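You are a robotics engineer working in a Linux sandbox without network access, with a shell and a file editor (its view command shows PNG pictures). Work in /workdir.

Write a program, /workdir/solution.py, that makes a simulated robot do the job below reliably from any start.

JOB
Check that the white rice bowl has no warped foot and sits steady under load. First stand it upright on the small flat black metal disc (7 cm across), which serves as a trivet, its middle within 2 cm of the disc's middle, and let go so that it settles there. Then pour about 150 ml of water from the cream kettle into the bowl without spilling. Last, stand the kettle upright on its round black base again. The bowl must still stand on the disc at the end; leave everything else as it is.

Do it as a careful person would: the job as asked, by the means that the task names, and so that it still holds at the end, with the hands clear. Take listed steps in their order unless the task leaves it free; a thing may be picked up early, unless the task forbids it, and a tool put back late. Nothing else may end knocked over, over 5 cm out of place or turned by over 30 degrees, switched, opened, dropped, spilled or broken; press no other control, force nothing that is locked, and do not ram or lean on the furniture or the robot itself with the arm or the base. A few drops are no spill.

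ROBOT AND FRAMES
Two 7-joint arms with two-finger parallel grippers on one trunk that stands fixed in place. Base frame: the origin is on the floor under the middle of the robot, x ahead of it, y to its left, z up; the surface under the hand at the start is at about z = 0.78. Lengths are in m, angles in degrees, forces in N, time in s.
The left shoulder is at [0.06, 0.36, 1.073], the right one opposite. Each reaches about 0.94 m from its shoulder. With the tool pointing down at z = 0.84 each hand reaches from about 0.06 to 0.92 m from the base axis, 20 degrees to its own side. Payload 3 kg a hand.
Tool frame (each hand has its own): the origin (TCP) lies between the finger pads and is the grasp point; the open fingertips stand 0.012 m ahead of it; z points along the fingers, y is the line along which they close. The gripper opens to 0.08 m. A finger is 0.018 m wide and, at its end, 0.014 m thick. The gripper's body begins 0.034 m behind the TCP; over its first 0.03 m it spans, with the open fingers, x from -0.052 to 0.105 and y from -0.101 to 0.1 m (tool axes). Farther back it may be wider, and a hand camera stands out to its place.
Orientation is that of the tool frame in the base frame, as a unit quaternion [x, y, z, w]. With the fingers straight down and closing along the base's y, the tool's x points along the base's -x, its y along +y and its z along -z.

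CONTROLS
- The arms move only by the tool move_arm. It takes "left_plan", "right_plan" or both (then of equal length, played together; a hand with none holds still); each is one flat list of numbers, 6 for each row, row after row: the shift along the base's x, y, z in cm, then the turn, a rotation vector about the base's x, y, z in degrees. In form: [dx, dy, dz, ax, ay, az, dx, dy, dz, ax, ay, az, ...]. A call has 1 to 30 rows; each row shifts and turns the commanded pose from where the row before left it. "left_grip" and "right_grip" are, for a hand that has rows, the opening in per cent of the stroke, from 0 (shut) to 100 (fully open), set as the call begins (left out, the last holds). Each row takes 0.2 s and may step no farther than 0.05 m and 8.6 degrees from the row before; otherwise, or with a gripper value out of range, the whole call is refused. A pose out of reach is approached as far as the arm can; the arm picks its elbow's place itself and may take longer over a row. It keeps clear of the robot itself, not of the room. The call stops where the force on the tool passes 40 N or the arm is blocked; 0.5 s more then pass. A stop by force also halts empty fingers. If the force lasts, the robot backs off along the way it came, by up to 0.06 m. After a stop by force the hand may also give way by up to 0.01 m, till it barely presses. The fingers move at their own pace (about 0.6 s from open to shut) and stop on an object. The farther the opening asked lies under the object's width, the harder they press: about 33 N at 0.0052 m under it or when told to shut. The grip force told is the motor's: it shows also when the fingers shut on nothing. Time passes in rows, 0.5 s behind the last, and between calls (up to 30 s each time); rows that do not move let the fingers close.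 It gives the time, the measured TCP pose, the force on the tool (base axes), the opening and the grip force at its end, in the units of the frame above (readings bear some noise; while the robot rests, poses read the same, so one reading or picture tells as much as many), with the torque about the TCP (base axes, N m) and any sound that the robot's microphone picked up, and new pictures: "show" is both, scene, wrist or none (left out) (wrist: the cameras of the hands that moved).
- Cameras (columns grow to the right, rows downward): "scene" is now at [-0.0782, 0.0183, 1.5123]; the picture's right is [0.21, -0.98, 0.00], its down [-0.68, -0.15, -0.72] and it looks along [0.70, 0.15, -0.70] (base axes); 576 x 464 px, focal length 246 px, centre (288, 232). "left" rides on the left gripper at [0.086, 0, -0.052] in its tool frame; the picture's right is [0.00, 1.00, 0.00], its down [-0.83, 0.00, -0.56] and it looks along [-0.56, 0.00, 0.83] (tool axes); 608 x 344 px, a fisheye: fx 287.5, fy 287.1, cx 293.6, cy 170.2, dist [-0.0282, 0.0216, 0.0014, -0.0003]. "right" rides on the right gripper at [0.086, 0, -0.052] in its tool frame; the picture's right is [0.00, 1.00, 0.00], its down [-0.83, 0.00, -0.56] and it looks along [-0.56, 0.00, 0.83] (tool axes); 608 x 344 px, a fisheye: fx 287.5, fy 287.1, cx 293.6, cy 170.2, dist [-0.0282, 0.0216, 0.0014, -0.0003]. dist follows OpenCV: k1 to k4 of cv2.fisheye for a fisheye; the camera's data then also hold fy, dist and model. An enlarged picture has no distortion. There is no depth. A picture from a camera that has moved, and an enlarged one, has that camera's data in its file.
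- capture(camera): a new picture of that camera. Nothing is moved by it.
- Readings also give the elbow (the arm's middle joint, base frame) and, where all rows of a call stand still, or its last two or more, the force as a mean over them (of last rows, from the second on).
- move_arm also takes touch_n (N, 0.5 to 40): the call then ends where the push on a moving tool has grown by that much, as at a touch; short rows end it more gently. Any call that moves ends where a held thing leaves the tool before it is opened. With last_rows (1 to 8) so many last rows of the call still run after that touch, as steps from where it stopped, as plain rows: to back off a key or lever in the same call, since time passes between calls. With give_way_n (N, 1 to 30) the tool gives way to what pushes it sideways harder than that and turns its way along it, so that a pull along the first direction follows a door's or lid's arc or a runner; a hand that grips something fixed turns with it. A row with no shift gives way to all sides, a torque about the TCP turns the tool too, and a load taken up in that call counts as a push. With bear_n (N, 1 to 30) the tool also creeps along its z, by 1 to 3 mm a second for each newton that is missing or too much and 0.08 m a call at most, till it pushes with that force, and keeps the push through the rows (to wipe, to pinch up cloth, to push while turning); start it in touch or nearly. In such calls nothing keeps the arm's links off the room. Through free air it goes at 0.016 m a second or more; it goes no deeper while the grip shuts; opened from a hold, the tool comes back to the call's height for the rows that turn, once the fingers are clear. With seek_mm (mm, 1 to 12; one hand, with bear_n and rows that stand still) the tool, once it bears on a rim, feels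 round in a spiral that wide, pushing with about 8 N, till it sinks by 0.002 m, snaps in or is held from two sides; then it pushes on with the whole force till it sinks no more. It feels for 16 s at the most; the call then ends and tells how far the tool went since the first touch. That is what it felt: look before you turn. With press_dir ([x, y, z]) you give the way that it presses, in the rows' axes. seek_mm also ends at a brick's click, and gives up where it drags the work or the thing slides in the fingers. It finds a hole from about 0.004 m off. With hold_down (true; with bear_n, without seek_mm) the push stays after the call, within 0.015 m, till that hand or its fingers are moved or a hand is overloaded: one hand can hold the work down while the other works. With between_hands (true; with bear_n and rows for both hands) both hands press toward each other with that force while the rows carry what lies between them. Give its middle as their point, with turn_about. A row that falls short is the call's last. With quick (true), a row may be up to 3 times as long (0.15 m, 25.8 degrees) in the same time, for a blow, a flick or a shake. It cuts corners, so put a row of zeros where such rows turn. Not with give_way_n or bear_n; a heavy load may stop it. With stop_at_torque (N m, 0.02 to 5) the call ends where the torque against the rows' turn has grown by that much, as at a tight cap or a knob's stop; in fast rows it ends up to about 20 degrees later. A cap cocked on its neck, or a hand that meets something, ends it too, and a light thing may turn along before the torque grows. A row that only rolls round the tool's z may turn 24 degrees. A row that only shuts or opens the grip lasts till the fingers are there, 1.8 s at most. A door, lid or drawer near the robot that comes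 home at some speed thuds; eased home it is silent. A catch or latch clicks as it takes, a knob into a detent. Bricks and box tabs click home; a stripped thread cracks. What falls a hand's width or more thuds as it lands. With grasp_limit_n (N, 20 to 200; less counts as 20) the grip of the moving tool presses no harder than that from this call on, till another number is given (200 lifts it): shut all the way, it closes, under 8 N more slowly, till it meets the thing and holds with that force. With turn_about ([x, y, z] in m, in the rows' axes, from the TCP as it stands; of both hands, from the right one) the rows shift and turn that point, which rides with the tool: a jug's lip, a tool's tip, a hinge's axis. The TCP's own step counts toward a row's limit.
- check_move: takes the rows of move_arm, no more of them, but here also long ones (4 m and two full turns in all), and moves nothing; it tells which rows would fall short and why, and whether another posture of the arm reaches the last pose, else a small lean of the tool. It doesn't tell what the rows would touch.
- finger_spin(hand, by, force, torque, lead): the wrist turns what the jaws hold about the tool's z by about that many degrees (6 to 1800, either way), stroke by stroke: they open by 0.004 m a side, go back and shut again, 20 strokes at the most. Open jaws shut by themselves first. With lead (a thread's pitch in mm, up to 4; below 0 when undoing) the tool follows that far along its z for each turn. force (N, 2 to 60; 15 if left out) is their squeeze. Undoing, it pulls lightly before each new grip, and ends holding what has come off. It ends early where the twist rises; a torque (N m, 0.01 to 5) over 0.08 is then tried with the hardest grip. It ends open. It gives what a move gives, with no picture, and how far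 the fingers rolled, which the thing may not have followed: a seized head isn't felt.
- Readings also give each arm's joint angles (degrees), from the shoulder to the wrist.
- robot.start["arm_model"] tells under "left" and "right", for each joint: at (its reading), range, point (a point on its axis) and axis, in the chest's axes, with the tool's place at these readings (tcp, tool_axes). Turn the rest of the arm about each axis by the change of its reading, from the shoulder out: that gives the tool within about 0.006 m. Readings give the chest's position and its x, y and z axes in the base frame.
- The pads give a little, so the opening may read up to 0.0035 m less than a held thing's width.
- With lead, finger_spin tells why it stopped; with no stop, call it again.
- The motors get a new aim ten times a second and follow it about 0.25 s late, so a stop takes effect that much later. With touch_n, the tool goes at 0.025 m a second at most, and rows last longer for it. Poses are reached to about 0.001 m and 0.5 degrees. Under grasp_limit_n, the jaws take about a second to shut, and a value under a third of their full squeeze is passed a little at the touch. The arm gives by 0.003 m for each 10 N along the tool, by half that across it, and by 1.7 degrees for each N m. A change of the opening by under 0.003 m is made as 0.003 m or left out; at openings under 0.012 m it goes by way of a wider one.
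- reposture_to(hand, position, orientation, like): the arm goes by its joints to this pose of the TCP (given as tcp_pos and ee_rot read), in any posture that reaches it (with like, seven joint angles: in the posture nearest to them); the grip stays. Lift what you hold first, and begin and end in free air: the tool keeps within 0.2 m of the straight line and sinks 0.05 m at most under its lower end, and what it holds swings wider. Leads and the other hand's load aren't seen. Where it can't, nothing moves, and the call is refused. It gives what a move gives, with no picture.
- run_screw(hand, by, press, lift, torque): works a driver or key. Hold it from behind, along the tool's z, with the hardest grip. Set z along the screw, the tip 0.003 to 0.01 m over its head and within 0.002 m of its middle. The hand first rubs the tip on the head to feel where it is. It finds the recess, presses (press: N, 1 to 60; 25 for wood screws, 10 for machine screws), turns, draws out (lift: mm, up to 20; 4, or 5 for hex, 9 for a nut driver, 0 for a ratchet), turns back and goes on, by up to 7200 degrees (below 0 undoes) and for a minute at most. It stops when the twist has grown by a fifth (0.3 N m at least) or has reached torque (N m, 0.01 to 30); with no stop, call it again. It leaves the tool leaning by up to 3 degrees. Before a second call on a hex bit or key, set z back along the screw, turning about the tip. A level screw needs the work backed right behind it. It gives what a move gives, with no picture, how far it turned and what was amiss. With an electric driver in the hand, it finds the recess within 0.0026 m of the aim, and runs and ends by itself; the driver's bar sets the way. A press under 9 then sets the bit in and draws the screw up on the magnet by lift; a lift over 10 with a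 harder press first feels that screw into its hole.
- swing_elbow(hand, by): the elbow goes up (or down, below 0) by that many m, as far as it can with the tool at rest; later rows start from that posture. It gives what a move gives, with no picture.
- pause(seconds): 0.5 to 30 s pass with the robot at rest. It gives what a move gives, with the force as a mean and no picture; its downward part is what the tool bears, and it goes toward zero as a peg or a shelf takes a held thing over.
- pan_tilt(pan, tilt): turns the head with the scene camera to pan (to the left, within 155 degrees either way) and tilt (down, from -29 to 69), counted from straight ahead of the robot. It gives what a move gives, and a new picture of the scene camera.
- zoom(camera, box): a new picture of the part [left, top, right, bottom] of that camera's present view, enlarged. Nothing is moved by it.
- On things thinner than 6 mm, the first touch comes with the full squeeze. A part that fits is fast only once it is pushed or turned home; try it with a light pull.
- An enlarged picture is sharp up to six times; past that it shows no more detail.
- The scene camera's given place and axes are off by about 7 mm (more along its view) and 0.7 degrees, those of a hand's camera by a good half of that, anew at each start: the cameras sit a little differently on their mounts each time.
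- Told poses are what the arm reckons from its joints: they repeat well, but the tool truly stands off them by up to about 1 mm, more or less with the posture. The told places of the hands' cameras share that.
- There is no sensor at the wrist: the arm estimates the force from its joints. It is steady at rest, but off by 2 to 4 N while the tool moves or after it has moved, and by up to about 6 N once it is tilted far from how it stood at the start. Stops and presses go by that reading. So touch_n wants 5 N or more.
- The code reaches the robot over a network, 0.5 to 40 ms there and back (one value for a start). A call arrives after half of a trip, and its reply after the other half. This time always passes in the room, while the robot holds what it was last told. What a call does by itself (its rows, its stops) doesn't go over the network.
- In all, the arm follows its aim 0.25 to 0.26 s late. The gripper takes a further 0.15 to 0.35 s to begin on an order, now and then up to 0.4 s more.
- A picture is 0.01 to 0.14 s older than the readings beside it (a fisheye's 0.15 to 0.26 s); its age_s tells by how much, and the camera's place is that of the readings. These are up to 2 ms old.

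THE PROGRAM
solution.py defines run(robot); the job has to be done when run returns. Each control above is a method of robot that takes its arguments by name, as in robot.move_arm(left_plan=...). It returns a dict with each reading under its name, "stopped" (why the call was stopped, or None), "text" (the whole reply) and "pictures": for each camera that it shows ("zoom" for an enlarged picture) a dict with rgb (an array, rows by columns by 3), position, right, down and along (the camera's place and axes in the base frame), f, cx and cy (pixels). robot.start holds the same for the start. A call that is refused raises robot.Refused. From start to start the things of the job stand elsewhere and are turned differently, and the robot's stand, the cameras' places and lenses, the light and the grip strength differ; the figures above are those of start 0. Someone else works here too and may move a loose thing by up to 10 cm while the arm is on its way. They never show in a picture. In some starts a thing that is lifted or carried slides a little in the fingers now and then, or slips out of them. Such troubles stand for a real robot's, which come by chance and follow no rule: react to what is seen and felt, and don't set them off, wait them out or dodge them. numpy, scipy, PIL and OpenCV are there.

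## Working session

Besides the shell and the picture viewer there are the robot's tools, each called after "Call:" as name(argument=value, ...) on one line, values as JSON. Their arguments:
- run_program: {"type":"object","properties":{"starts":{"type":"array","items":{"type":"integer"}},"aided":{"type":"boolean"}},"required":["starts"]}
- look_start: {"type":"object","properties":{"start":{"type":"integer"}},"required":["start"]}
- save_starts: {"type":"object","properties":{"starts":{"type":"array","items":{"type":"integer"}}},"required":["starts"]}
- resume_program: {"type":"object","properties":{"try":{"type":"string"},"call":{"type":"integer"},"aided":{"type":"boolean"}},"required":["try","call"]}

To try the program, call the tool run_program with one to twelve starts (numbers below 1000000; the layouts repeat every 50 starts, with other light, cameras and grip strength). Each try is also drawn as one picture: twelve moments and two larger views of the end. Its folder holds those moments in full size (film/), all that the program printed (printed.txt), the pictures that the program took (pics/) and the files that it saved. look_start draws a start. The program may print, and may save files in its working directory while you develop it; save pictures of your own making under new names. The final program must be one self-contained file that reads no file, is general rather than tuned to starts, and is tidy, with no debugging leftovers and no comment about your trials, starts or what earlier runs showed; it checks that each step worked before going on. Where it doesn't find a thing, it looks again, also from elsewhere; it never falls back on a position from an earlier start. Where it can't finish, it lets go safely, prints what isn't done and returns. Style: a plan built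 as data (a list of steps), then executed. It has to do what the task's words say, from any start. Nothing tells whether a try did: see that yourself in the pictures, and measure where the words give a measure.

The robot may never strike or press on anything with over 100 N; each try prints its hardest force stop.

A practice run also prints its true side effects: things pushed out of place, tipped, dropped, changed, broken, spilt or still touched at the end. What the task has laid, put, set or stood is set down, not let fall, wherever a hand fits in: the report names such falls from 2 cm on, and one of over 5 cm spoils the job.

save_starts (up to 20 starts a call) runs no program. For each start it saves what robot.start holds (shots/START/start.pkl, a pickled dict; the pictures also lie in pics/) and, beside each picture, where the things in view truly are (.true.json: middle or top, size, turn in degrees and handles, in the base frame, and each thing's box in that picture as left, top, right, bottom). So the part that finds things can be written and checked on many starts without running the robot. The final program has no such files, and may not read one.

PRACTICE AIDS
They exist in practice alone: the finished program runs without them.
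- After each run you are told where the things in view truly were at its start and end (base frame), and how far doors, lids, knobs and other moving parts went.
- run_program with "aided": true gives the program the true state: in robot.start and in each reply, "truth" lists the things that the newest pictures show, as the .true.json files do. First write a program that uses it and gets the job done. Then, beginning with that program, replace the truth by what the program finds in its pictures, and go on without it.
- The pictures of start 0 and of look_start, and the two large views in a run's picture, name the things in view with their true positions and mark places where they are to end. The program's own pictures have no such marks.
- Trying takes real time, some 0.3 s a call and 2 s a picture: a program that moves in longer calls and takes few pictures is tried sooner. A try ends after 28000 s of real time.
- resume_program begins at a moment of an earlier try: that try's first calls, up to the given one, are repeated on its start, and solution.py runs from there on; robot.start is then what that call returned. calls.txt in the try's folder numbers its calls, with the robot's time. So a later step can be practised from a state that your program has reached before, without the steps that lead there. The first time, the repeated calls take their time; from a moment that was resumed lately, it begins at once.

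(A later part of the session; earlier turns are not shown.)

```bash
cd /workdir; mkdir -p dev; cat > dev/summ.py <<'E'
import json,pickle,os,sys
for s in sorted(int(x) for x in os.listdir('shots')):
    T={}
    for c in ['scene','left','right']:
        p=f'shots/{s}/pics/000_{c}.true.json'
        if os.path.exists(p):
            for t in json.load(open(p))['things']: T[t['name']]=t
    st=pickle.load(open(f'shots/{s}/start.pkl','rb'))
    print(s, 'L',st['left_tcp_pos'],'R',st['right_tcp_pos'],st['head pan, tilt'],st['chest position'])
    for n in ['rice bowl','burner cap','kettle','kettle base']:
        t=T.get(n)
        print('    ',n, None if t is None else {k:v for k,v in t.items() if k not in('name','box')})
    print('     others:',[(n,t['centre'][:2]) for n,t in T.items() if n not in ['rice bowl','burner cap','kettle','kettle base'] and 'moves' not in t])
E
python3 dev/summ.py | head -130
```

```text
0 L [0.5149, 0.2628, 1.1781] R [0.5992, -0.228, 1.1708] [12.0, 44.3] [0.0002, 0.0001, 1.0733]
     rice bowl {'centre': [0.587, 0.112, 0.812], 'size': [0.132, 0.129, 0.063], 'yaw': 122.0, 'tilt': 0, 'foot_top_z': [0.78, 0.843]}
     burner cap {'centre': [0.376, 0.333, 0.788], 'size': [0.07, 0.07, 0.017], 'yaw': -163.0, 'tilt': 0, 'foot_top_z': [0.78, 0.797]}
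     kettle {'centre': [0.79, -0.129, 0.894], 'size': [0.219, 0.156, 0.196], 'yaw': -90.0, 'tilt': 0, 'foot_top_z': [0.796, 0.992], 'handles': [[0.79, -0.223, 0.909]]}
     kettle base {'centre': [0.79, -0.098, 0.791], 'size': [0.179, 0.179, 0.023], 'yaw': -90.0, 'tilt': 0, 'foot_top_z': [0.78, 0.803]}
     others: [('urn lid', [0.691, -0.56]), ('sponge', [0.53, -0.3]), ('mug', [0.713, 0.386])]
1 L [0.3889, 0.3353, 1.1463] R [0.6608, -0.1016, 1.0941] [5.8, 51.1] [-0.0, 0.0001, 1.0728]
     rice bowl {'centre': [0.636, 0.241, 0.812], 'size': [0.132, 0.129, 0.063], 'yaw': 76.0, 'tilt': 0, 'foot_top_z': [0.78, 0.843]}
     burner cap {'centre': [0.333, 0.413, 0.788], 'size': [0.07, 0.07, 0.017], 'yaw': 39.0, 'tilt': 0, 'foot_top_z': [0.78, 0.797]}
     kettle {'centre': [0.79, -0.113, 0.894], 'size': [0.219, 0.156, 0.196], 'yaw': -90.0, 'tilt': 0, 'foot_top_z': [0.796, 0.992], 'handles': [[0.79, -0.207, 0.909]]}
     kettle base {'centre': [0.79, -0.082, 0.791], 'size': [0.179, 0.179, 0.023], 'yaw': -90.0, 'tilt': 0, 'foot_top_z': [0.78, 0.803]}
     others: [('sponge', [0.53, -0.3]), ('mug', [0.851, 0.151])]
2 L [0.464, 0.3013, 1.1809] R [0.5465, -0.143, 1.1555] [0.9, 52.5] [0.0001, -0.0001, 1.073]
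     rice bowl {'centre': [0.607, 0.169, 0.812], 'size': [0.132, 0.129, 0.063], 'yaw': 109.0, 'tilt': 0, 'foot_top_z': [0.78, 0.843]}
     burner cap {'centre': [0.371, 0.134, 0.788], 'size': [0.07, 0.07, 0.017], 'yaw': 27.0, 'tilt': 0, 'foot_top_z': [0.78, 0.797]}
     kettle {'centre': [0.708, -0.123, 0.894], 'size': [0.219, 0.156, 0.196], 'yaw': -90.0, 'tilt': 0, 'foot_top_z': [0.796, 0.992], 'handles': [[0.708, -0.217, 0.909]]}
     kettle base {'centre': [0.708, -0.092, 0.791], 'size': [0.179, 0.179, 0.023], 'yaw': -90.0, 'tilt': 0, 'foot_top_z': [0.78, 0.803]}
     others: [('sponge', [0.53, -0.25]), ('urn lid', [0.691, -0.51]), ('mug', [0.631, 0.392])]
3 L [0.5085, 0.293, 1.093] R [0.5591, -0.179, 1.1136] [-8.1, 40.6] [-0.0002, -0.0001, 1.073]
     rice bowl {'centre': [0.621, 0.127, 0.812], 'size': [0.132, 0.129, 0.063], 'yaw': 157.0, 'tilt': 0, 'foot_top_z': [0.78, 0.843]}
     burner cap {'centre': [0.481, 0.113, 0.788], 'size': [0.07, 0.07, 0.017], 'yaw': -179.0, 'tilt': 0, 'foot_top_z': [0.78, 0.797]}
     kettle {'centre': [0.79, -0.097, 0.894], 'size': [0.219, 0.156, 0.196], 'yaw': -90.0, 'tilt': 0, 'foot_top_z': [0.796, 0.992], 'handles': [[0.79, -0.191, 0.909]]}
     kettle base {'centre': [0.79, -0.066, 0.791], 'size': [0.179, 0.179, 0.023], 'yaw': -90.0, 'tilt': 0, 'foot_top_z': [0.78, 0.803]}
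     others: [('sponge', [0.53, -0.3]), ('mug', [0.846, 0.293]), ('urn lid', [0.691, -0.56])]
4 L [0.6073, 0.1249, 1.1293] R [0.5613, -0.3687, 1.1061] [-10.8, 46.9] [-0.0, 0.0, 1.0732]
     rice bowl {'centre': [0.555, 0.112, 0.812], 'size': [0.132, 0.129, 0.063], 'yaw': 132.0, 'tilt': 0, 'foot_top_z': [0.78, 0.843]}
     burner cap {'centre': [0.379, -0.144, 0.788], 'size': [0.07, 0.07, 0.017], 'yaw': -19.0, 'tilt': 0, 'foot_top_z': [0.78, 0.797]}
     kettle {'centre': [0.79, -0.369, 0.894], 'size': [0.219, 0.156, 0.196], 'yaw': -90.0, 'tilt': 0, 'foot_top_z': [0.796, 0.992], 'handles': [[0.79, -0.463, 0.909]]}
     kettle base {'centre': [0.79, -0.338, 0.791], 'size': [0.179, 0.179, 0.023], 'yaw': -90.0, 'tilt': 0, 'foot_top_z': [0.78, 0.803]}
     others: [('urn lid', [0.691, -0.61]), ('sponge', [0.53, -0.35]), ('mug', [0.851, -0.105]), ('urn', [0.665, -0.61])]
5 L [0.6215, 0.3128, 1.1702] R [0.6279, -0.2511, 1.1302] [-6.2, 42.7] [0.0002, 0.0002, 1.0731]
     rice bowl {'centre': [0.612, 0.222, 0.812], 'size': [0.132, 0.129, 0.063], 'yaw': 79.0, 'tilt': 0, 'foot_top_z': [0.78, 0.843]}
     burner cap {'centre': [0.433, 0.04, 0.788], 'size': [0.07, 0.07, 0.017], 'yaw': -162.0, 'tilt': 0, 'foot_top_z': [0.78, 0.797]}
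     kettle {'centre': [0.84, -0.279, 0.894], 'size': [0.219, 0.156, 0.196], 'yaw': -90.0, 'tilt': 0, 'foot_top_z': [0.796, 0.992], 'handles': [[0.84, -0.373, 0.909]]}
     kettle base {'centre': [0.84, -0.248, 0.791], 'size': [0.179, 0.179, 0.023], 'yaw': -90.0, 'tilt': 0, 'foot_top_z': [0.78, 0.803]}
     others: [('urn lid', [0.741, -0.56]), ('sponge', [0.58, -0.3]), ('mug', [0.763, 0.236]), ('urn', [0.715, -0.56])]
6 L [0.527, 0.2519, 1.1039] R [0.6286, -0.2354, 1.0805] [1.4, 50.0] [0.0002, -0.0001, 1.073]
     rice bowl {'centre': [0.541, 0.239, 0.812], 'size': [0.132, 0.129, 0.063], 'yaw': 63.0, 'tilt': 0, 'foot_top_z': [0.78, 0.843]}
     burner cap {'centre': [0.371, 0.037, 0.788], 'size': [0.07, 0.07, 0.017], 'yaw': 174.0, 'tilt': 0, 'foot_top_z': [0.78, 0.797]}
     kettle {'centre': [0.79, -0.23, 0.894], 'size': [0.219, 0.156, 0.196], 'yaw': -90.0, 'tilt': 0, 'foot_top_z': [0.796, 0.992], 'handles': [[0.79, -0.324, 0.909]]}
     kettle base {'centre': [0.79, -0.199, 0.791], 'size': [0.179, 0.179, 0.023], 'yaw': -90.0, 'tilt': 0, 'foot_top_z': [0.78, 0.803]}
     others: [('sponge', [0.53, -0.3]), ('mug', [0.846, 0.16]), ('urn lid', [0.691, -0.56]), ('urn', [0.665, -0.56])]
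7 L [0.5093, 0.123, 1.1484] R [0.5898, -0.2567, 1.1071] [14.8, 45.6] [0.0002, 0.0, 1.0728]
     rice bowl {'centre': [0.734, -0.045, 0.812], 'size': [0.132, 0.129, 0.063], 'yaw': 4.0, 'tilt': 0, 'foot_top_z': [0.78, 0.843]}
     burner cap {'centre': [0.495, 0.332, 0.788], 'size': [0.07, 0.07, 0.017], 'yaw': -13.0, 'tilt': 0, 'foot_top_z': [0.78, 0.797]}
     kettle {'centre': [0.84, -0.267, 0.894], 'size': [0.219, 0.156, 0.196], 'yaw': -90.0, 'tilt': 0, 'foot_top_z': [0.796, 0.992], 'handles': [[0.84, -0.361, 0.909]]}
     kettle base {'centre': [0.84, -0.236, 0.791], 'size': [0.179, 0.179, 0.023], 'yaw': -90.0, 'tilt': 0, 'foot_top_z': [0.78, 0.803]}
     others: [('sponge', [0.58, -0.3]), ('urn lid', [0.741, -0.56]), ('urn', [0.715, -0.56]), ('mug', [0.763, 0.248])]
8 L [0.5457, 0.3975, 1.1088] R [0.5086, -0.1299, 1.1499] [4.9, 48.5] [0.0001, -0.0001, 1.073]
     rice bowl {'centre': [0.652, 0.328, 0.812], 'size': [0.132, 0.129, 0.063], 'yaw': -163.0, 'tilt': 0, 'foot_top_z': [0.78, 0.843]}
     burner cap {'centre': [0.403, 0.279, 0.788], 'size': [0.07, 0.07, 0.017], 'yaw': 114.0, 'tilt': 0, 'foot_top_z': [0.78, 0.797]}
     kettle {'centre': [0.88, -0.223, 0.894], 'size': [0.219, 0.156, 0.196], 'yaw': -90.0, 'tilt': 0, 'foot_top_z': [0.796, 0.992], 'handles': [[0.88, -0.317, 0.909]]}
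     kettle base None
     others: [('mug', [0.803, 0.292]), ('sponge', [0.53, -0.35]), ('lunch box', [0.43, 0.67])]
9 L [0.4546, 0.2627, 1.1194] R [0.5343, -0.1033, 1.1405] [5.0, 38.1] [0.0001, -0.0, 1.073]
     rice bowl {'centre': [0.775, 0.202, 0.812], 'size': [0.132, 0.129, 0.063], 'yaw': 99.0, 'tilt': 0, 'foot_top_z': [0.78, 0.843]}
     burner cap {'centre': [0.363, 0.291, 0.788], 'size': [0.07, 0.07, 0.017], 'yaw': 91.0, 'tilt': 0, 'foot_top_z': [0.78, 0.797]}
     kettle {'centre': [0.88, -0.123, 0.894], 'size': [0.219, 0.156, 0.196], 'yaw': -90.0, 'tilt': 0, 'foot_top_z': [0.796, 0.992], 'handles': [[0.88, -0.217, 0.909]]}
     kettle base None
     others: [('sponge', [0.53, -0.25]), ('urn lid', [0.691, -0.51])]
10 L [0.4985, 0.1686, 1.0836] R [0.534, -0.273, 1.1242] [-15.2, 38.7] [-0.0002, 0.0001, 1.073]
     rice bowl {'centre': [0.669, -0.053, 0.812], 'size': [0.132, 0.129, 0.063], 'yaw': 39.0, 'tilt': 0, 'foot_top_z': [0.78, 0.843]}
     burner cap {'centre': [0.421, -0.044, 0.788], 'size': [0.07, 0.07, 0.017], 'yaw': 74.0, 'tilt': 0, 'foot_top_z': [0.78, 0.797]}
     kettle {'centre': [0.88, -0.223, 0.894], 'size': [0.219, 0.156, 0.196], 'yaw': -90.0, 'tilt': 0, 'foot_top_z': [0.796, 0.992], 'handles': [[0.88, -0.317, 0.909]]}
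     kettle base None
     others: [('sponge', [0.53, -0.35]), ('urn lid', [0.691, -0.61]), ('mug', [0.803, 0.292])]
11 L [0.4874, 0.173, 1.0748] R [0.5716, -0.2458, 1.1063] [6.3, 43.9] [-0.0001, -0.0, 1.0731]
     rice bowl {'centre': [0.664, 0.042, 0.812], 'size': [0.132, 0.129, 0.063], 'yaw': 53.0, 'tilt': 0, 'foot_top_z': [0.78, 0.843]}
     burner cap {'centre': [0.342, 0.037, 0.788], 'size': [0.07, 0.07, 0.017], 'yaw': 136.0, 'tilt': 0, 'foot_top_z': [0.78, 0.797]}
     kettle {'centre': [0.79, -0.193, 0.894], 'size': [0.219, 0.156, 0.196], 'yaw': -90.0, 'tilt': 0, 'foot_top_z': [0.796, 0.992], 'handles': [[0.79, -0.287, 0.909]]}
     kettle base {'centre': [0.79, -0.162, 0.791], 'size': [0.179, 0.179, 0.023], 'yaw': -90.0, 'tilt': 0, 'foot_top_z': [0.78, 0.803]}
     others: [('urn lid', [0.691, -0.51]), ('sponge', [0.53, -0.25]), ('mug', [0.846, 0.197]), ('urn', [0.665, -0.51])]
12 L [0.5163, 0.2224, 1.1522] R [0.6601, -0.2045, 1.1301] [-11.5, 50.9] [-0.0001, 0.0, 1.073]
     rice bowl {'centre': [0.571, 0.076, 0.812], 'size': [0.132, 0.129, 0.063], 'yaw': 3.0, 'tilt': 0, 'foot_top_z': [0.78, 0.843]}
     burner cap {'centre': [0.373, 0.214, 0.788], 'size': [0.07, 0.07, 0.017], 'yaw': 106.0, 'tilt': 0, 'foot_top_z': [0.78, 0.797]}
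     kettle {'centre': [0.79, -0.156, 0.894], 'size': [0.219, 0.156, 0.196], 'yaw': -90.0, 'tilt': 0, 'foot_top_z': [0.796, 0.992], 'handles': [[0.79, -0.25, 0.909]]}
     kettle base {'centre': [0.79, -0.125, 0.791], 'size': [0.179, 0.179, 0.023], 'yaw': -90.0, 'tilt': 0, 'foot_top_z': [0.78, 0.803]}
     others: [('sponge', [0.53, -0.35]), ('urn lid', [0.691, -0.61]), ('mug', [0.713, 0.359])]
13 L [0.5814, 0.1672, 1.0844] R [0.4658, -0.2751, 1.0839] [8.7, 50.4] [0.0001, 0.0, 1.0729]
     rice bowl {'centre': [0.654, -0.075, 0.812], 'size': [0.132, 0.129, 0.063], 'yaw': -124.0, 'tilt': 0, 'foot_top_z': [0.78, 0.843]}
     burner cap {'centre': [0.537, 0.219, 0.788], 'size': [0.07, 0.07, 0.017], 'yaw': 61.0, 'tilt': 0, 'foot_top_z': [0.78, 0.797]}
     kettle {'centre': [0.84, -0.325, 0.894], 'size': [0.219, 0.156, 0.196], 'yaw': -90.0, 'tilt': 0, 'foot_top_z': [0.796, 0.992], 'handles': [[0.84, -0.419, 0.909]]}
     kettle base None
     others: [('sponge', [0.58, -0.3]), ('mug', [0.896, 0.065]), ('tea towel', [0.421, -0.603])]
14 L [0.4424, 0.4684, 1.0772] R [0.5606, -0.0712, 1.1466] [8.1, 45.6] [-0.0, 0.0, 1.0731]
     rice bowl {'centre': [0.566, 0.415, 0.812], 'size': [0.132, 0.129, 0.063], 'yaw': 62.0, 'tilt': 0, 'foot_top_z': [0.78, 0.843]}
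     burner cap {'centre': [0.337, 0.394, 0.788], 'size': [0.07, 0.07, 0.017], 'yaw': 174.0, 'tilt': 0, 'foot_top_z': [0.78, 0.797]}
     kettle {'centre': [0.828, -0.123, 0.894], 'size': [0.219, 0.156, 0.196], 'yaw': -90.0, 'tilt': 0, 'foot_top_z': [0.796, 0.992], 'handles': [[0.828, -0.217, 0.909]]}
     kettle base {'centre': [0.828, -0.092, 0.791], 'size': [0.179, 0.179, 0.023], 'yaw': -90.0, 'tilt': 0, 'foot_top_z': [0.78, 0.803]}
     others: [('sponge', [0.53, -0.25]), ('mug', [0.751, 0.392]), ('lunch box', [0.43, 0.77])]
15 L [0.5833, 0.2856, 1.1092] R [0.5469, -0.2888, 1.1818] [7.7, 43.6] [0.0001, -0.0, 1.073]
     rice bowl {'centre': [0.415, 0.208, 0.812], 'size': [0.132, 0.129, 0.063], 'yaw': -119.0, 'tilt': 0, 'foot_top_z': [0.78, 0.843]}
     burner cap {'centre': [0.42, 0.013, 0.788], 'size': [0.07, 0.07, 0.017], 'yaw': 16.0, 'tilt': 0, 'foot_top_z': [0.78, 0.797]}
     kettle {'centre': [0.754, -0.223, 0.894], 'size': [0.219, 0.156, 0.196], 'yaw': -90.0, 'tilt': 0, 'foot_top_z': [0.796, 0.992], 'handles': [[0.754, -0.317, 0.909]]}
     kettle base None
     others: [('mug', [0.815, 0.041]), ('urn lid', [0.691, -0.61]), ('sponge', [0.53, -0.35])]
16 L [0.5035, 0.2662, 1.1765] R [0.5486, -0.2076, 1.0928] [8.5, 51.5] [-0.0001, -0.0, 1.0731]
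     rice bowl {'centre': [0.606, 0.137, 0.812], 'size': [0.132, 0.129, 0.063], 'yaw': -32.0, 'tilt': 0, 'foot_top_z': [0.78, 0.843]}
     burner cap {'centre': [0.436, 0.174, 0.788], 'size': [0.07, 0.07, 0.017], 'yaw': 123.0, 'tilt': 0, 'foot_top_z': [0.78, 0.797]}
     kettle {'centre': [0.879, -0.173, 0.894], 'size': [0.219, 0.156, 0.196], 'yaw': -90.0, 'tilt': 0, 'foot_top_z': [0.796, 0.992], 'handles': [[0.879, -0.267, 0.909]]}
     kettle base None
     others: [('sponge', [0.58, -0.3]), ('urn lid', [0.741, -0.56])]
17 L [0.5245, 0.3018, 1.0875] R [0.5485, -0.2058, 1.1567] [10.2, 53.7] [0.0001, 0.0, 1.0731]
     rice bowl {'centre': [0.572, 0.234, 0.812], 'size': [0.132, 0.129, 0.063], 'yaw': 171.0, 'tilt': 0, 'foot_top_z': [0.78, 0.843]}
     burner cap {'centre': [0.41, 0.186, 0.788], 'size': [0.07, 0.07, 0.017], 'yaw': 63.0, 'tilt': 0, 'foot_top_z': [0.78, 0.797]}
     kettle {'centre': [0.79, -0.223, 0.894], 'size': [0.219, 0.156, 0.196], 'yaw': -90.0, 'tilt': 0, 'foot_top_z': [0.796, 0.992], 'handles': [[0.79, -0.317, 0.909]]}
     kettle base {'centre': [0.79, -0.192, 0.791], 'size': [0.179, 0.179, 0.023], 'yaw': -90.0, 'tilt': 0, 'foot_top_z': [0.78, 0.803]}
     others: [('mug', [0.846, 0.167]), ('sponge', [0.53, -0.3]), ('urn lid', [0.691, -0.56])]
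18 L [0.5145, 0.1016, 1.1693] R [0.4853, -0.3393, 1.1765] [-0.9, 39.1] [0.0002, -0.0002, 1.0731]
     rice bowl {'centre': [0.643, 0.044, 0.812], 'size': [0.132, 0.129, 0.063], 'yaw': 35.0, 'tilt': 0, 'foot_top_z': [0.78, 0.843]}
     burner cap {'centre': [0.402, -0.124, 0.788], 'size': [0.07, 0.07, 0.017], 'yaw': 101.0, 'tilt': 0, 'foot_top_z': [0.78, 0.797]}
     kettle {'centre': [0.84, -0.295, 0.894], 'size': [0.219, 0.156, 0.196], 'yaw': -90.0, 'tilt': 0, 'foot_top_z': [0.796, 0.992], 'handles': [[0.84, -0.389, 0.909]]}
     kettle base None
     others: [('urn lid', [0.741, -0.56]), ('sponge', [0.58, -0.3]), ('mug', [0.763, 0.22])]
19 L [0.3727, 0.3622, 1.0749] R [0.5926, -0.0399, 1.0984] [14.6, 43.6] [-0.0001, -0.0001, 1.073]
     rice bowl {'centre': [0.526, 0.304, 0.812], 'size': [0.132, 0.129, 0.063], 'yaw': -21.0, 'tilt': 0, 'foot_top_z': [0.78, 0.843]}
     burner cap {'centre': [0.436, 0.454, 0.788], 'size': [0.07, 0.07, 0.017], 'yaw': -54.0, 'tilt': 0, 'foot_top_z': [0.78, 0.797]}
     kettle {'centre': [0.79, -0.066, 0.894], 'size': [0.219, 0.156, 0.196], 'yaw': -90.0, 'tilt': 0, 'foot_top_z': [0.796, 0.992], 'handles': [[0.79, -0.16, 0.909]]}
     kettle base {'centre': [0.79, -0.035, 0.791], 'size': [0.179, 0.179, 0.023], 'yaw': -90.0, 'tilt': 0, 'foot_top_z': [0.78, 0.803]}
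     others: [('sponge', [0.53, -0.25]), ('mug', [0.713, 0.449])]
20 L [0.5497, 0.2735, 1.1449] R [0.5023, -0.1241, 1.0804] [1.5, 42.4] [-0.0002, -0.0002, 1.0729]
     rice bowl {'centre': [0.718, 0.13, 0.812], 'size': [0.132, 0.129, 0.063], 'yaw': 170.0, 'tilt': 0, 'foot_top_z': [0.78, 0.843]}
     burner cap {'centre': [0.464, 0.32, 0.788], 'size': [0.07, 0.07, 0.017], 'yaw': -61.0, 'tilt': 0, 'foot_top_z': [0.78, 0.797]}
     kettle {'centre': [0.827, -0.173, 0.894], 'size': [0.219, 0.156, 0.196], 'yaw': -90.0, 'tilt': 0, 'foot_top_z': [0.796, 0.992], 'handles': [[0.827, -0.267, 0.909]]}
     kettle base {'centre': [0.827, -0.142, 0.791], 'size': [0.179, 0.179, 0.023], 'yaw': -90.0, 'tilt': 0, 'foot_top_z': [0.78, 0.803]}
     others: [('sponge', [0.53, -0.3]), ('mug', [0.75, 0.342])]
21 L [0.5615, 0.1318, 1.1252] R [0.4488, -0.3017, 1.103] [-20.2, 37.7] [-0.0001, 0.0, 1.073]
     rice bowl {'centre': [0.638, -0.031, 0.812], 'size': [0.132, 0.129, 0.063], 'yaw': -56.0, 'tilt': 0, 'foot_top_z': [0.78, 0.843]}
     burner cap {'centre': [0.419, -0.148, 0.788], 'size': [0.07, 0.07, 0.017], 'yaw': -13.0, 'tilt': 0, 'foot_top_z': [0.78, 0.797]}
     kettle {'centre': [0.79, -0.299, 0.894], 'size': [0.219, 0.156, 0.196], 'yaw': -90.0, 'tilt': 0, 'foot_top_z': [0.796, 0.992], 'handles': [[0.79, -0.393, 0.909]]}Traceback (most recent call last):
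  File "/workdir/dev/summ.py", line 12, in <module>
    print('    ',n, None if t is None else {k:v for k,v in t.items() if k not in('name','box')})
    ~~~~~^^^^^^^^^^^^^^^^^^^^^^^^^^^^^^^^^^^^^^^^^^^^^^^^^^^^^^^^^^^^^^^^^^^^^^^^^^^^^^^^^^^^^^^
BrokenPipeError: [Errno 32] Broken pipe
```

```bash
cd /workdir; cat > dev/mont.py <<'E'
import sys, cv2, numpy as np
def mont(paths, out, cols=3, scale=1.0, labels=None):
    ims=[]
    for i,p in enumerate(paths):
        im=cv2.imread(p) if isinstance(p,str) else p
        if scale!=1: im=cv2.resize(im,None,fx=scale,fy=scale,interpolation=cv2.INTER_AREA if scale<1 else cv2.INTER_CUBIC)
        im=im.copy()
        if labels: cv2.putText(im,str(labels[i]),(5,20),0,0.6,(0,0,255),2)
        ims.append(im)
    h=max(i.shape[0] for i in ims); w=max(i.shape[1] for i in ims)
    rows=(len(ims)+cols-1)//cols
    M=np.zeros((rows*h,cols*w,3),np.uint8)
    for k,im in enumerate(ims):
        r,c=divmod(k,cols); M[r*h:r*h+im.shape[0],c*w:c*w+im.shape[1]]=im
    cv2.imwrite(out,M)
if __name__=='__main__':
    out=sys.argv[1]; cols=int(sys.argv[2]); sc=float(sys.argv[3]); P=sys.argv[4:]
    mont(P,out,cols,sc,[p[-22:] for p in P])
E
python3 -c "
import sys; sys.path.insert(0,'dev')
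from mont import mont
mont([f'shots/{s}/pics/000_scene.png' for s in range(9)],'pics/m0.png',3,1,list(range(9)))
mont([f'shots/{s}/pics/000_scene.png' for s in range(9,18)],'pics/m1.png',3,1,list(range(9,18)))
"
python3 - <<'E'
import json,os,numpy as np
for s in range(40):
    T={}
    for c in ['scene','left','right']:
        for t in json.load(open(f'/workdir/shots/{s}/pics/000_{c}.true.json'))['things']: T[t['name']]=t
    g=lambda n:(T[n]['centre'][:2] if n in T else None)
    print(s,'bowl',g('rice bowl'),T['rice bowl']['tilt'],'disc',g('burner cap'),'kettle',g('kettle'),T['kettle']['yaw'],T['kettle']['foot_top_z'][0],'mug',g('mug'),'sp',g('sponge'),'urn',g('urn lid'))
E
```

```text
0 bowl [0.587, 0.112] 0 disc [0.376, 0.333] kettle [0.79, -0.129] -90.0 0.796 mug [0.713, 0.386] sp [0.53, -0.3] urn [0.691, -0.56]
1 bowl [0.636, 0.241] 0 disc [0.333, 0.413] kettle [0.79, -0.113] -90.0 0.796 mug [0.851, 0.151] sp [0.53, -0.3] urn None
2 bowl [0.607, 0.169] 0 disc [0.371, 0.134] kettle [0.708, -0.123] -90.0 0.796 mug [0.631, 0.392] sp [0.53, -0.25] urn [0.691, -0.51]
3 bowl [0.621, 0.127] 0 disc [0.481, 0.113] kettle [0.79, -0.097] -90.0 0.796 mug [0.846, 0.293] sp [0.53, -0.3] urn [0.691, -0.56]
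4 bowl [0.555, 0.112] 0 disc [0.379, -0.144] kettle [0.79, -0.369] -90.0 0.796 mug [0.851, -0.105] sp [0.53, -0.35] urn [0.691, -0.61]
5 bowl [0.612, 0.222] 0 disc [0.433, 0.04] kettle [0.84, -0.279] -90.0 0.796 mug [0.763, 0.236] sp [0.58, -0.3] urn [0.741, -0.56]
6 bowl [0.541, 0.239] 0 disc [0.371, 0.037] kettle [0.79, -0.23] -90.0 0.796 mug [0.846, 0.16] sp [0.53, -0.3] urn [0.691, -0.56]
7 bowl [0.734, -0.045] 0 disc [0.495, 0.332] kettle [0.84, -0.267] -90.0 0.796 mug [0.763, 0.248] sp [0.58, -0.3] urn [0.741, -0.56]
8 bowl [0.652, 0.328] 0 disc [0.403, 0.279] kettle [0.88, -0.223] -90.0 0.796 mug [0.803, 0.292] sp [0.53, -0.35] urn None
9 bowl [0.775, 0.202] 0 disc [0.363, 0.291] kettle [0.88, -0.123] -90.0 0.796 mug None sp [0.53, -0.25] urn [0.691, -0.51]
10 bowl [0.669, -0.053] 0 disc [0.421, -0.044] kettle [0.88, -0.223] -90.0 0.796 mug [0.803, 0.292] sp [0.53, -0.35] urn [0.691, -0.61]
11 bowl [0.664, 0.042] 0 disc [0.342, 0.037] kettle [0.79, -0.193] -90.0 0.796 mug [0.846, 0.197] sp [0.53, -0.25] urn [0.691, -0.51]
12 bowl [0.571, 0.076] 0 disc [0.373, 0.214] kettle [0.79, -0.156] -90.0 0.796 mug [0.713, 0.359] sp [0.53, -0.35] urn [0.691, -0.61]
13 bowl [0.654, -0.075] 0 disc [0.537, 0.219] kettle [0.84, -0.325] -90.0 0.796 mug [0.896, 0.065] sp [0.58, -0.3] urn None
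14 bowl [0.566, 0.415] 0 disc [0.337, 0.394] kettle [0.828, -0.123] -90.0 0.796 mug [0.751, 0.392] sp [0.53, -0.25] urn None
15 bowl [0.415, 0.208] 0 disc [0.42, 0.013] kettle [0.754, -0.223] -90.0 0.796 mug [0.815, 0.041] sp [0.53, -0.35] urn [0.691, -0.61]
16 bowl [0.606, 0.137] 0 disc [0.436, 0.174] kettle [0.879, -0.173] -90.0 0.796 mug None sp [0.58, -0.3] urn [0.741, -0.56]
17 bowl [0.572, 0.234] 0 disc [0.41, 0.186] kettle [0.79, -0.223] -90.0 0.796 mug [0.846, 0.167] sp [0.53, -0.3] urn [0.691, -0.56]
18 bowl [0.643, 0.044] 0 disc [0.402, -0.124] kettle [0.84, -0.295] -90.0 0.796 mug [0.763, 0.22] sp [0.58, -0.3] urn [0.741, -0.56]
19 bowl [0.526, 0.304] 0 disc [0.436, 0.454] kettle [0.79, -0.066] -90.0 0.796 mug [0.713, 0.449] sp [0.53, -0.25] urn None
20 bowl [0.718, 0.13] 0 disc [0.464, 0.32] kettle [0.827, -0.173] -90.0 0.796 mug [0.75, 0.342] sp [0.53, -0.3] urn None
21 bowl [0.638, -0.031] 0 disc [0.419, -0.148] kettle [0.79, -0.299] -90.0 0.796 mug [0.851, -0.035] sp [0.53, -0.3] urn None
22 bowl [0.721, 0.114] 0 disc [0.414, 0.291] kettle [0.856, -0.173] -90.0 0.796 mug [0.779, 0.342] sp [0.53, -0.3] urn [0.691, -0.56]
23 bowl [0.62, 0.072] 0 disc [0.317, 0.223] kettle [0.79, -0.161] -90.0 0.796 mug [0.849, 0.353] sp [0.53, -0.35] urn [0.691, -0.61]
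24 bowl [0.617, 0.254] 0 disc [0.332, 0.318] kettle [0.79, -0.044] -90.0 0.796 mug [0.713, 0.471] sp [0.53, -0.25] urn None
25 bowl [0.655, -0.087] 0 disc [0.465, -0.102] kettle [0.79, -0.329] -90.0 0.796 mug [0.851, -0.065] sp [0.53, -0.3] urn [0.691, -0.56]
26 bowl [0.617, 0.167] 0 disc [0.379, 0.462] kettle [0.79, -0.117] -90.0 0.796 mug [0.713, 0.398] sp [0.53, -0.3] urn None
27 bowl [0.493, 0.231] 0 disc [0.462, 0.415] kettle [0.79, -0.172] -90.0 0.796 mug [0.846, 0.218] sp [0.53, -0.25] urn [0.691, -0.51]
28 bowl [0.592, 0.143] 0 disc [0.373, 0.376] kettle [0.79, -0.203] -90.0 0.796 mug [0.846, 0.187] sp [0.53, -0.3] urn [0.691, -0.56]
29 bowl [0.684, 0.088] 0 disc [0.481, 0.176] kettle [0.84, -0.212] -90.0 0.796 mug [0.763, 0.303] sp [0.58, -0.3] urn [0.741, -0.56]
30 bowl [0.636, 0.19] 0 disc [0.412, 0.055] kettle [0.84, -0.123] -90.0 0.796 mug [0.899, 0.391] sp [0.53, -0.25] urn [0.691, -0.51]
31 bowl [0.666, 0.1] 0 disc [0.43, 0.343] kettle [0.79, -0.146] -90.0 0.796 mug [0.849, 0.368] sp [0.53, -0.35] urn None
32 bowl [0.552, 0.025] 0 disc [0.352, 0.311] kettle [0.695, -0.223] -90.0 0.796 mug [0.756, 0.041] sp [0.53, -0.35] urn None
33 bowl [0.678, 0.018] 0 disc [0.503, -0.146] kettle [0.84, -0.311] -90.0 0.796 mug [0.763, 0.204] sp [0.58, -0.3] urn None
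34 bowl [0.608, 0.113] 0 disc [0.485, 0.384] kettle [0.719, -0.173] -90.0 0.796 mug [0.778, 0.341] sp [0.53, -0.3] urn [0.691, -0.56]
35 bowl [0.506, 0.062] 0 disc [0.356, 0.209] kettle [0.704, -0.173] -90.0 0.796 mug [0.763, 0.341] sp [0.53, -0.3] urn [0.691, -0.56]
36 bowl [0.664, 0.062] 0 disc [0.475, 0.294] kettle [0.79, -0.235] -90.0 0.796 mug [0.849, 0.279] sp [0.53, -0.3] urn [0.691, -0.56]
37 bowl [0.547, 0.105] 0 disc [0.321, -0.119] kettle [0.79, -0.28] -90.0 0.796 mug [0.849, 0.234] sp [0.53, -0.3] urn [0.691, -0.56]
38 bowl [0.426, 0.221] 0 disc [0.373, 0.049] kettle [0.722, -0.173] -90.0 0.796 mug [0.783, 0.091] sp [0.53, -0.3] urn [0.691, -0.56]
39 bowl [0.682, 0.033] 0 disc [0.439, 0.163] kettle [0.79, -0.261] -90.0 0.796 mug [0.846, 0.129] sp [0.53, -0.3] urn [0.691, -0.56]
```

View /workdir/pics/m0.png

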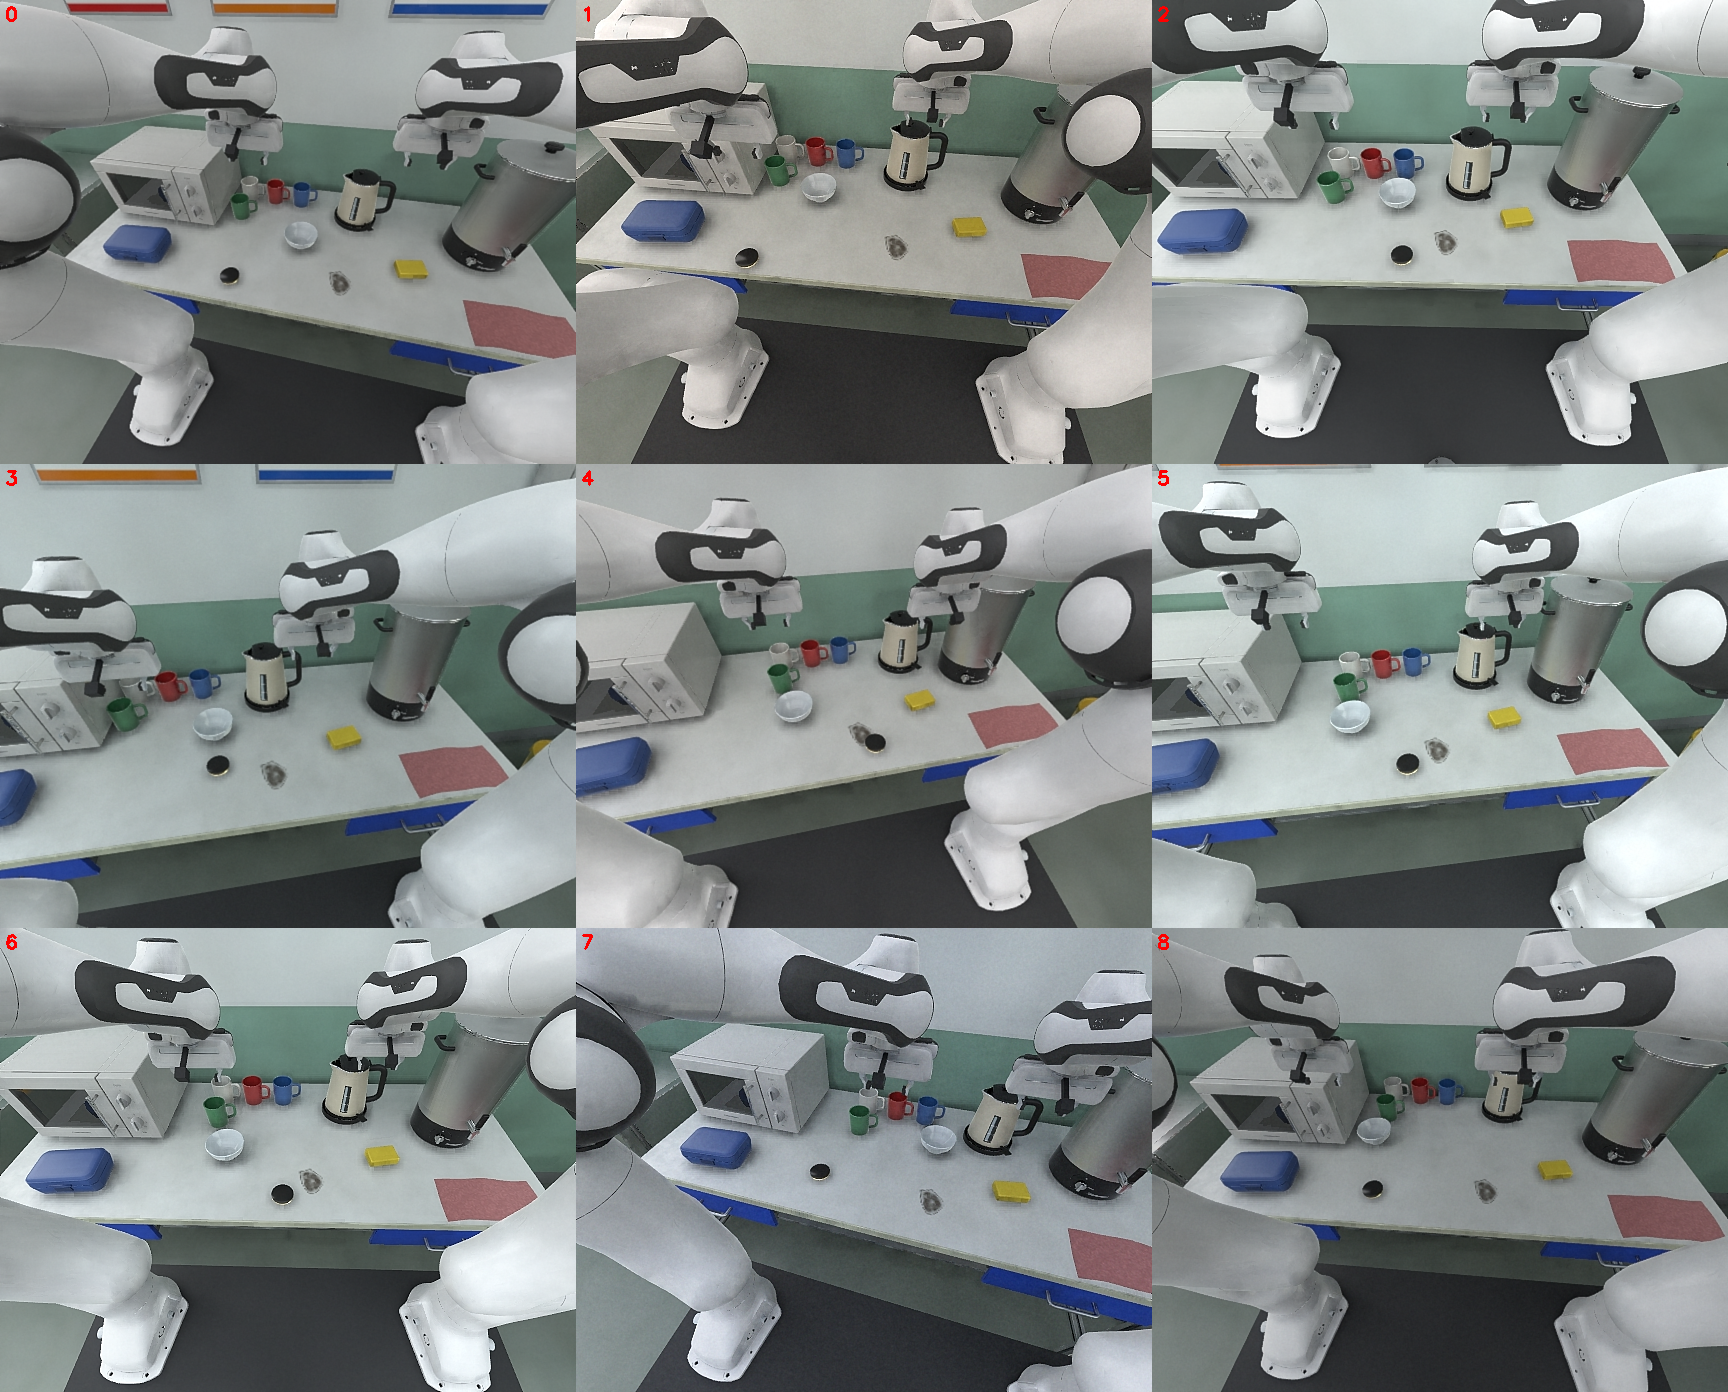

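```bash
cd /workdir; cat > solution.py <<'E'
import numpy as np, cv2
from scipy.spatial.transform import Rotation as Rot

def rows_to(p0,R0,p1,R1):
    d=np.array(p1)-p0; rv=(R1*R0.inv()).as_rotvec(degrees=True)
    n=int(max(1,np.ceil(np.linalg.norm(d)/0.04),np.ceil(np.linalg.norm(rv)/7)))
    return list(np.r_[d*100/n,rv/n])*n

def run(robot):
    s=robot.start
    T={t['name']:t for t in (s['truth']['things'] if isinstance(s['truth'],dict) and 'things' in s['truth'] else s['truth'])} if not isinstance(s['truth'],dict) or 'things' in s['truth'] else None
    print(type(s['truth']), str(s['truth'])[:1500])
    r=robot.zoom(camera='scene',box=[320,155,416,240])
    print(r['text'], {k:(v if k!='rgb' else v.shape) for k,v in r['pictures']['zoom'].items()})
    robot.zoom(camera='scene',box=[270,205,340,265])
    robot.zoom(camera='scene',box=[200,250,260,300])
    robot.zoom(camera='right',box=[270,90,460,290])
    robot.zoom(camera='left',box=[40,140,200,300])
    robot.zoom(camera='left',box=[140,50,260,170])
    def go(h,p,R):
        nonlocal s
        rows=rows_to(np.array(s[h+'_tcp_pos']),Rot.from_quat(s[h+'_ee_rot']),p,R)
        print(robot.check_move(**{h+'_plan':rows})['text'])
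        s=robot.move_arm(**{h+'_plan':rows},show='both')
        print(s['text'])
    down=Rot.from_quat([0,1,0,0])
    # right hand: looking horizontally at the kettle
    go('right',[0.60,-0.13,0.95],Rot.from_euler('y',-20,degrees=True)*down)
    go('right',[0.62,-0.13,0.93],Rot.from_euler('y',-50,degrees=True)*down)
    robot.zoom(camera='right',box=[150,0,450,300])
    go('right',[0.62,-0.13,1.13],down)
    go('right',[0.78,-0.13,1.13],Rot.from_euler('y',30,degrees=True)*down)
    robot.zoom(camera='right',box=[150,0,450,300])
    go('right',[0.55,-0.23,1.17],down)
    go('left',[0.54,0.112,0.95],down)
    go('left',[0.47,0.112,0.85],Rot.from_euler('y',-40,degrees=True)*down)
    go('left',[0.376,0.333,0.9],down)
E
```

```text
(no output)
```

Call:
run_program(starts=[0], aided=true)

```text
start 0: the program ran to its end; ended at 19 s after 24 calls; force stops 0; side effects: none; picture: runs/003_start0/film.png
truly, at the start (base frame, m): rice bowl middle [0.587, 0.112, 0.812], turned 122.0 degrees; burner cap middle [0.376, 0.333, 0.788], turned -163.0 degrees; kettle middle [0.79, -0.129, 0.894], turned -90.0 degrees; kettle lid middle [0.791, -0.101, 0.995], turned to -0.0 degrees (shut 0.0, open 82.0); urn lid middle [0.691, -0.56, 1.187], turned -90.0 degrees; microwave power dial middle [0.59, 0.547, 0.974], turned to 180.0 degrees (shut 0.0, open 180.0); kettle switch middle [0.693, -0.153, 0.818], turned to -0.0 degrees (shut 0.0, open 14.0); sponge middle [0.53, -0.3, 0.795]; urn tap lever middle [0.535, -0.56, 0.953], turned to 0.0 degrees (shut 0.0, open 60.0); microwave timer dial middle [0.59, 0.547, 0.877], turned to -0.0 degrees (shut 0.0, open 300.0); mug middle [0.713, 0.386, 0.828], turned -80.0 degrees; urn heat dial middle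 [0.582, -0.5, 0.831], turned to 180.0 degrees (shut 180.0, open 0.0); kettle base middle [0.79, -0.098, 0.791], turned -90.0 degrees
truly, at the end (base frame, m): rice bowl middle [0.587, 0.112, 0.812], turned 122.0 degrees; burner cap middle [0.376, 0.333, 0.788], turned -163.0 degrees; kettle middle [0.79, -0.129, 0.894], turned -90.0 degrees; kettle base top [0.79, -0.098, 0.797], turned 0.0 degrees; microwave timer dial middle [0.59, 0.547, 0.877], turned to -0.0 degrees (shut 0.0, open 300.0); kettle lid middle [0.791, -0.101, 0.995], turned to -0.0 degrees (shut 0.0, open 82.0); mug middle [0.713, 0.386, 0.828], turned -80.0 degrees; urn lid middle [0.691, -0.56, 1.187], turned -90.0 degrees; sponge middle [0.53, -0.3, 0.795]; kettle switch middle [0.693, -0.153, 0.818], turned to -0.0 degrees (shut 0.0, open 14.0); lunch box lid middle [0.427, 0.72, 0.847], turned to -0.0 degrees (shut 0.0, open 105.0); urn tap lever middle [0.535, -0.56, 0.953], turned to 0.0 degrees (shut 0.0, open 60.0); lunch box middle [0.43, 0.72, 0.801], turned -85.0 degrees; tea table left drawer middle [0.416, 0.68, 0.666], slid to -0.0 (shut 0.0, open 0.32); urn heat dial middle [0.582, -0.5, 0.831], turned to 180.0 degrees (shut 180.0, open 0.0)
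truly, parts that move: kettle lid turns from 0 (shut) to 82 (open) degrees: -0 at the start, -0 to -0 on the way, -0 at the end; microwave power dial turns from 0 (shut) to 180 (open) degrees: 180 at the start, 180 to 180 on the way, 180 at the end; kettle switch turns from 0 (shut) to 14 (open) degrees: -0 at the start, -0 to -0 on the way, -0 at the end; urn tap lever turns from 0 (shut) to 60 (open) degrees: 0 at the start, 0 to 0 on the way, 0 at the end; microwave timer dial turns from 0 (shut) to 300 (open) degrees: -0 at the start, -0 to -0 on the way, -0 at the end; urn heat dial turns from 180 (shut) to 0 (open) degrees: 180 at the start, 180 to 180 on the way, 180 at the end; lunch box lid turns from 0 (shut) to 105 (open) degrees: -0 at the start, -0 to -0 on the way, -0 at the end; tea table left drawer slides from 0 (shut) to 320 (open) mm: -0 at the start, -0 to -0 on the way, -0 at the end
os: [0.5388, 0.1117, 0.9511]
left_ee_rot: [0.0, 1.0, 0.001, -0.001]
left_ft_force: [0.0, -0.6, 0.9]
left_wrist_torque: [0.07, -0.01, -0.06]
left_opening: 0.0801
left_gripper_force: 0.0
left_joint angles: [13.9, 8.0, 13.6, 127.8, -2.7, 44.5, 29.4]
left_elbow: [0.1751, 0.312, 1.3749]
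right_tcp_pos: [0.5489, -0.2302, 1.1701]
right_ee_rot: [0.001, 1.0, 0.002, -0.003]
right_ft_force: [-0.1, 0.6, 1.0]
right_wrist_torque: [-0.02, -0.1, -0.07]
right_opening: 0.0801
right_gripper_force: 0.1
right_joint angles: [73.5, -17.1, -52.4, 114.7, -13.5, 76.7, 25.7]
right_elbow: [0.1099, -0.4218, 1.3901]
left joints allow a turn about the tool's z of: [240.0, -90.0]
chest position: [-0.0002, 0.0002, 1.0733]
chest axes: [[1.0, 0.0, 0.0004], [0.0, 1.0, -0.0001], [-0.0004, 0.0001, 1.0]]
head pan, tilt: [12.0, 44.3]
every row is in reach
t: 16.3
left_tcp_pos: [0.4704, 0.1123, 0.8503]
left_ee_rot: [-0.002, 0.938, -0.001, 0.346]
left_ft_force: [0.2, -1.7, 0.8]
left_wrist_torque: [-0.01, -0.18, 0.04]
left_opening: 0.0801
left_gripper_force: 0.2
left_joint angles: [101.4, 36.9, -58.3, 156.4, 4.8, -23.2, 51.6]
left_elbow: [0.084, 0.126, 1.2991]
right_tcp_pos: [0.5494, -0.2301, 1.1697]
right_ee_rot: [0.001, 1.0, 0.002, -0.004]
right_ft_force: [-0.4, -0.7, 0.5]
right_wrist_torque: [0.19, -0.15, 0.04]
right_opening: 0.0801
right_gripper_force: 0.1
right_joint angles: [73.5, -17.1, -52.4, 114.7, -13.4, 76.7, 25.7]
right_elbow: [0.1099, -0.4209, 1.39]
left joints allow a turn about the tool's z of: [320.0, -120.0]
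chest position: [0.0003, 0.0002, 1.0733]
chest axes: [[1.0, 0.0001, -0.0001], [-0.0001, 1.0, -0.0001], [0.0001, 0.0001, 1.0]]
head pan, tilt: [12.0, 44.3]
every row is in reach
t: 19.2
left_tcp_pos: [0.3768, 0.3328, 0.8995]
left_ee_rot: [0.004, 1.0, 0.0, 0.0]
left_ft_force: [0.2, -0.8, 1.5]
left_wrist_torque: [0.05, -0.02, -0.02]
left_opening: 0.0801
left_gripper_force: 0.1
left_joint angles: [148.6, 26.1, -135.1, 168.9, 33.0, 34.7, -18.1]
left_elbow: [0.0168, 0.265, 1.3829]
right_tcp_pos: [0.5493, -0.2302, 1.1696]
right_ee_rot: [0.001, 1.0, 0.002, -0.004]
right_ft_force: [-1.0, -0.3, 1.0]
right_wrist_torque: [0.19, -0.11, 0.01]
right_opening: 0.0801
right_gripper_force: 0.0
right_joint angles: [73.5, -17.1, -52.4, 114.7, -13.4, 76.7, 25.7]
right_elbow: [0.1099, -0.4209, 1.39]
left joints allow a turn about the tool's z of: [200.0, -160.0]
chest position: [0.0001, 0.0001, 1.0733]
chest axes: [[1.0, 0.0, 0.0001], [0.0, 1.0, 0.0], [-0.0001, 0.0, 1.0]]
head pan, tilt: [12.0, 44.3]
```

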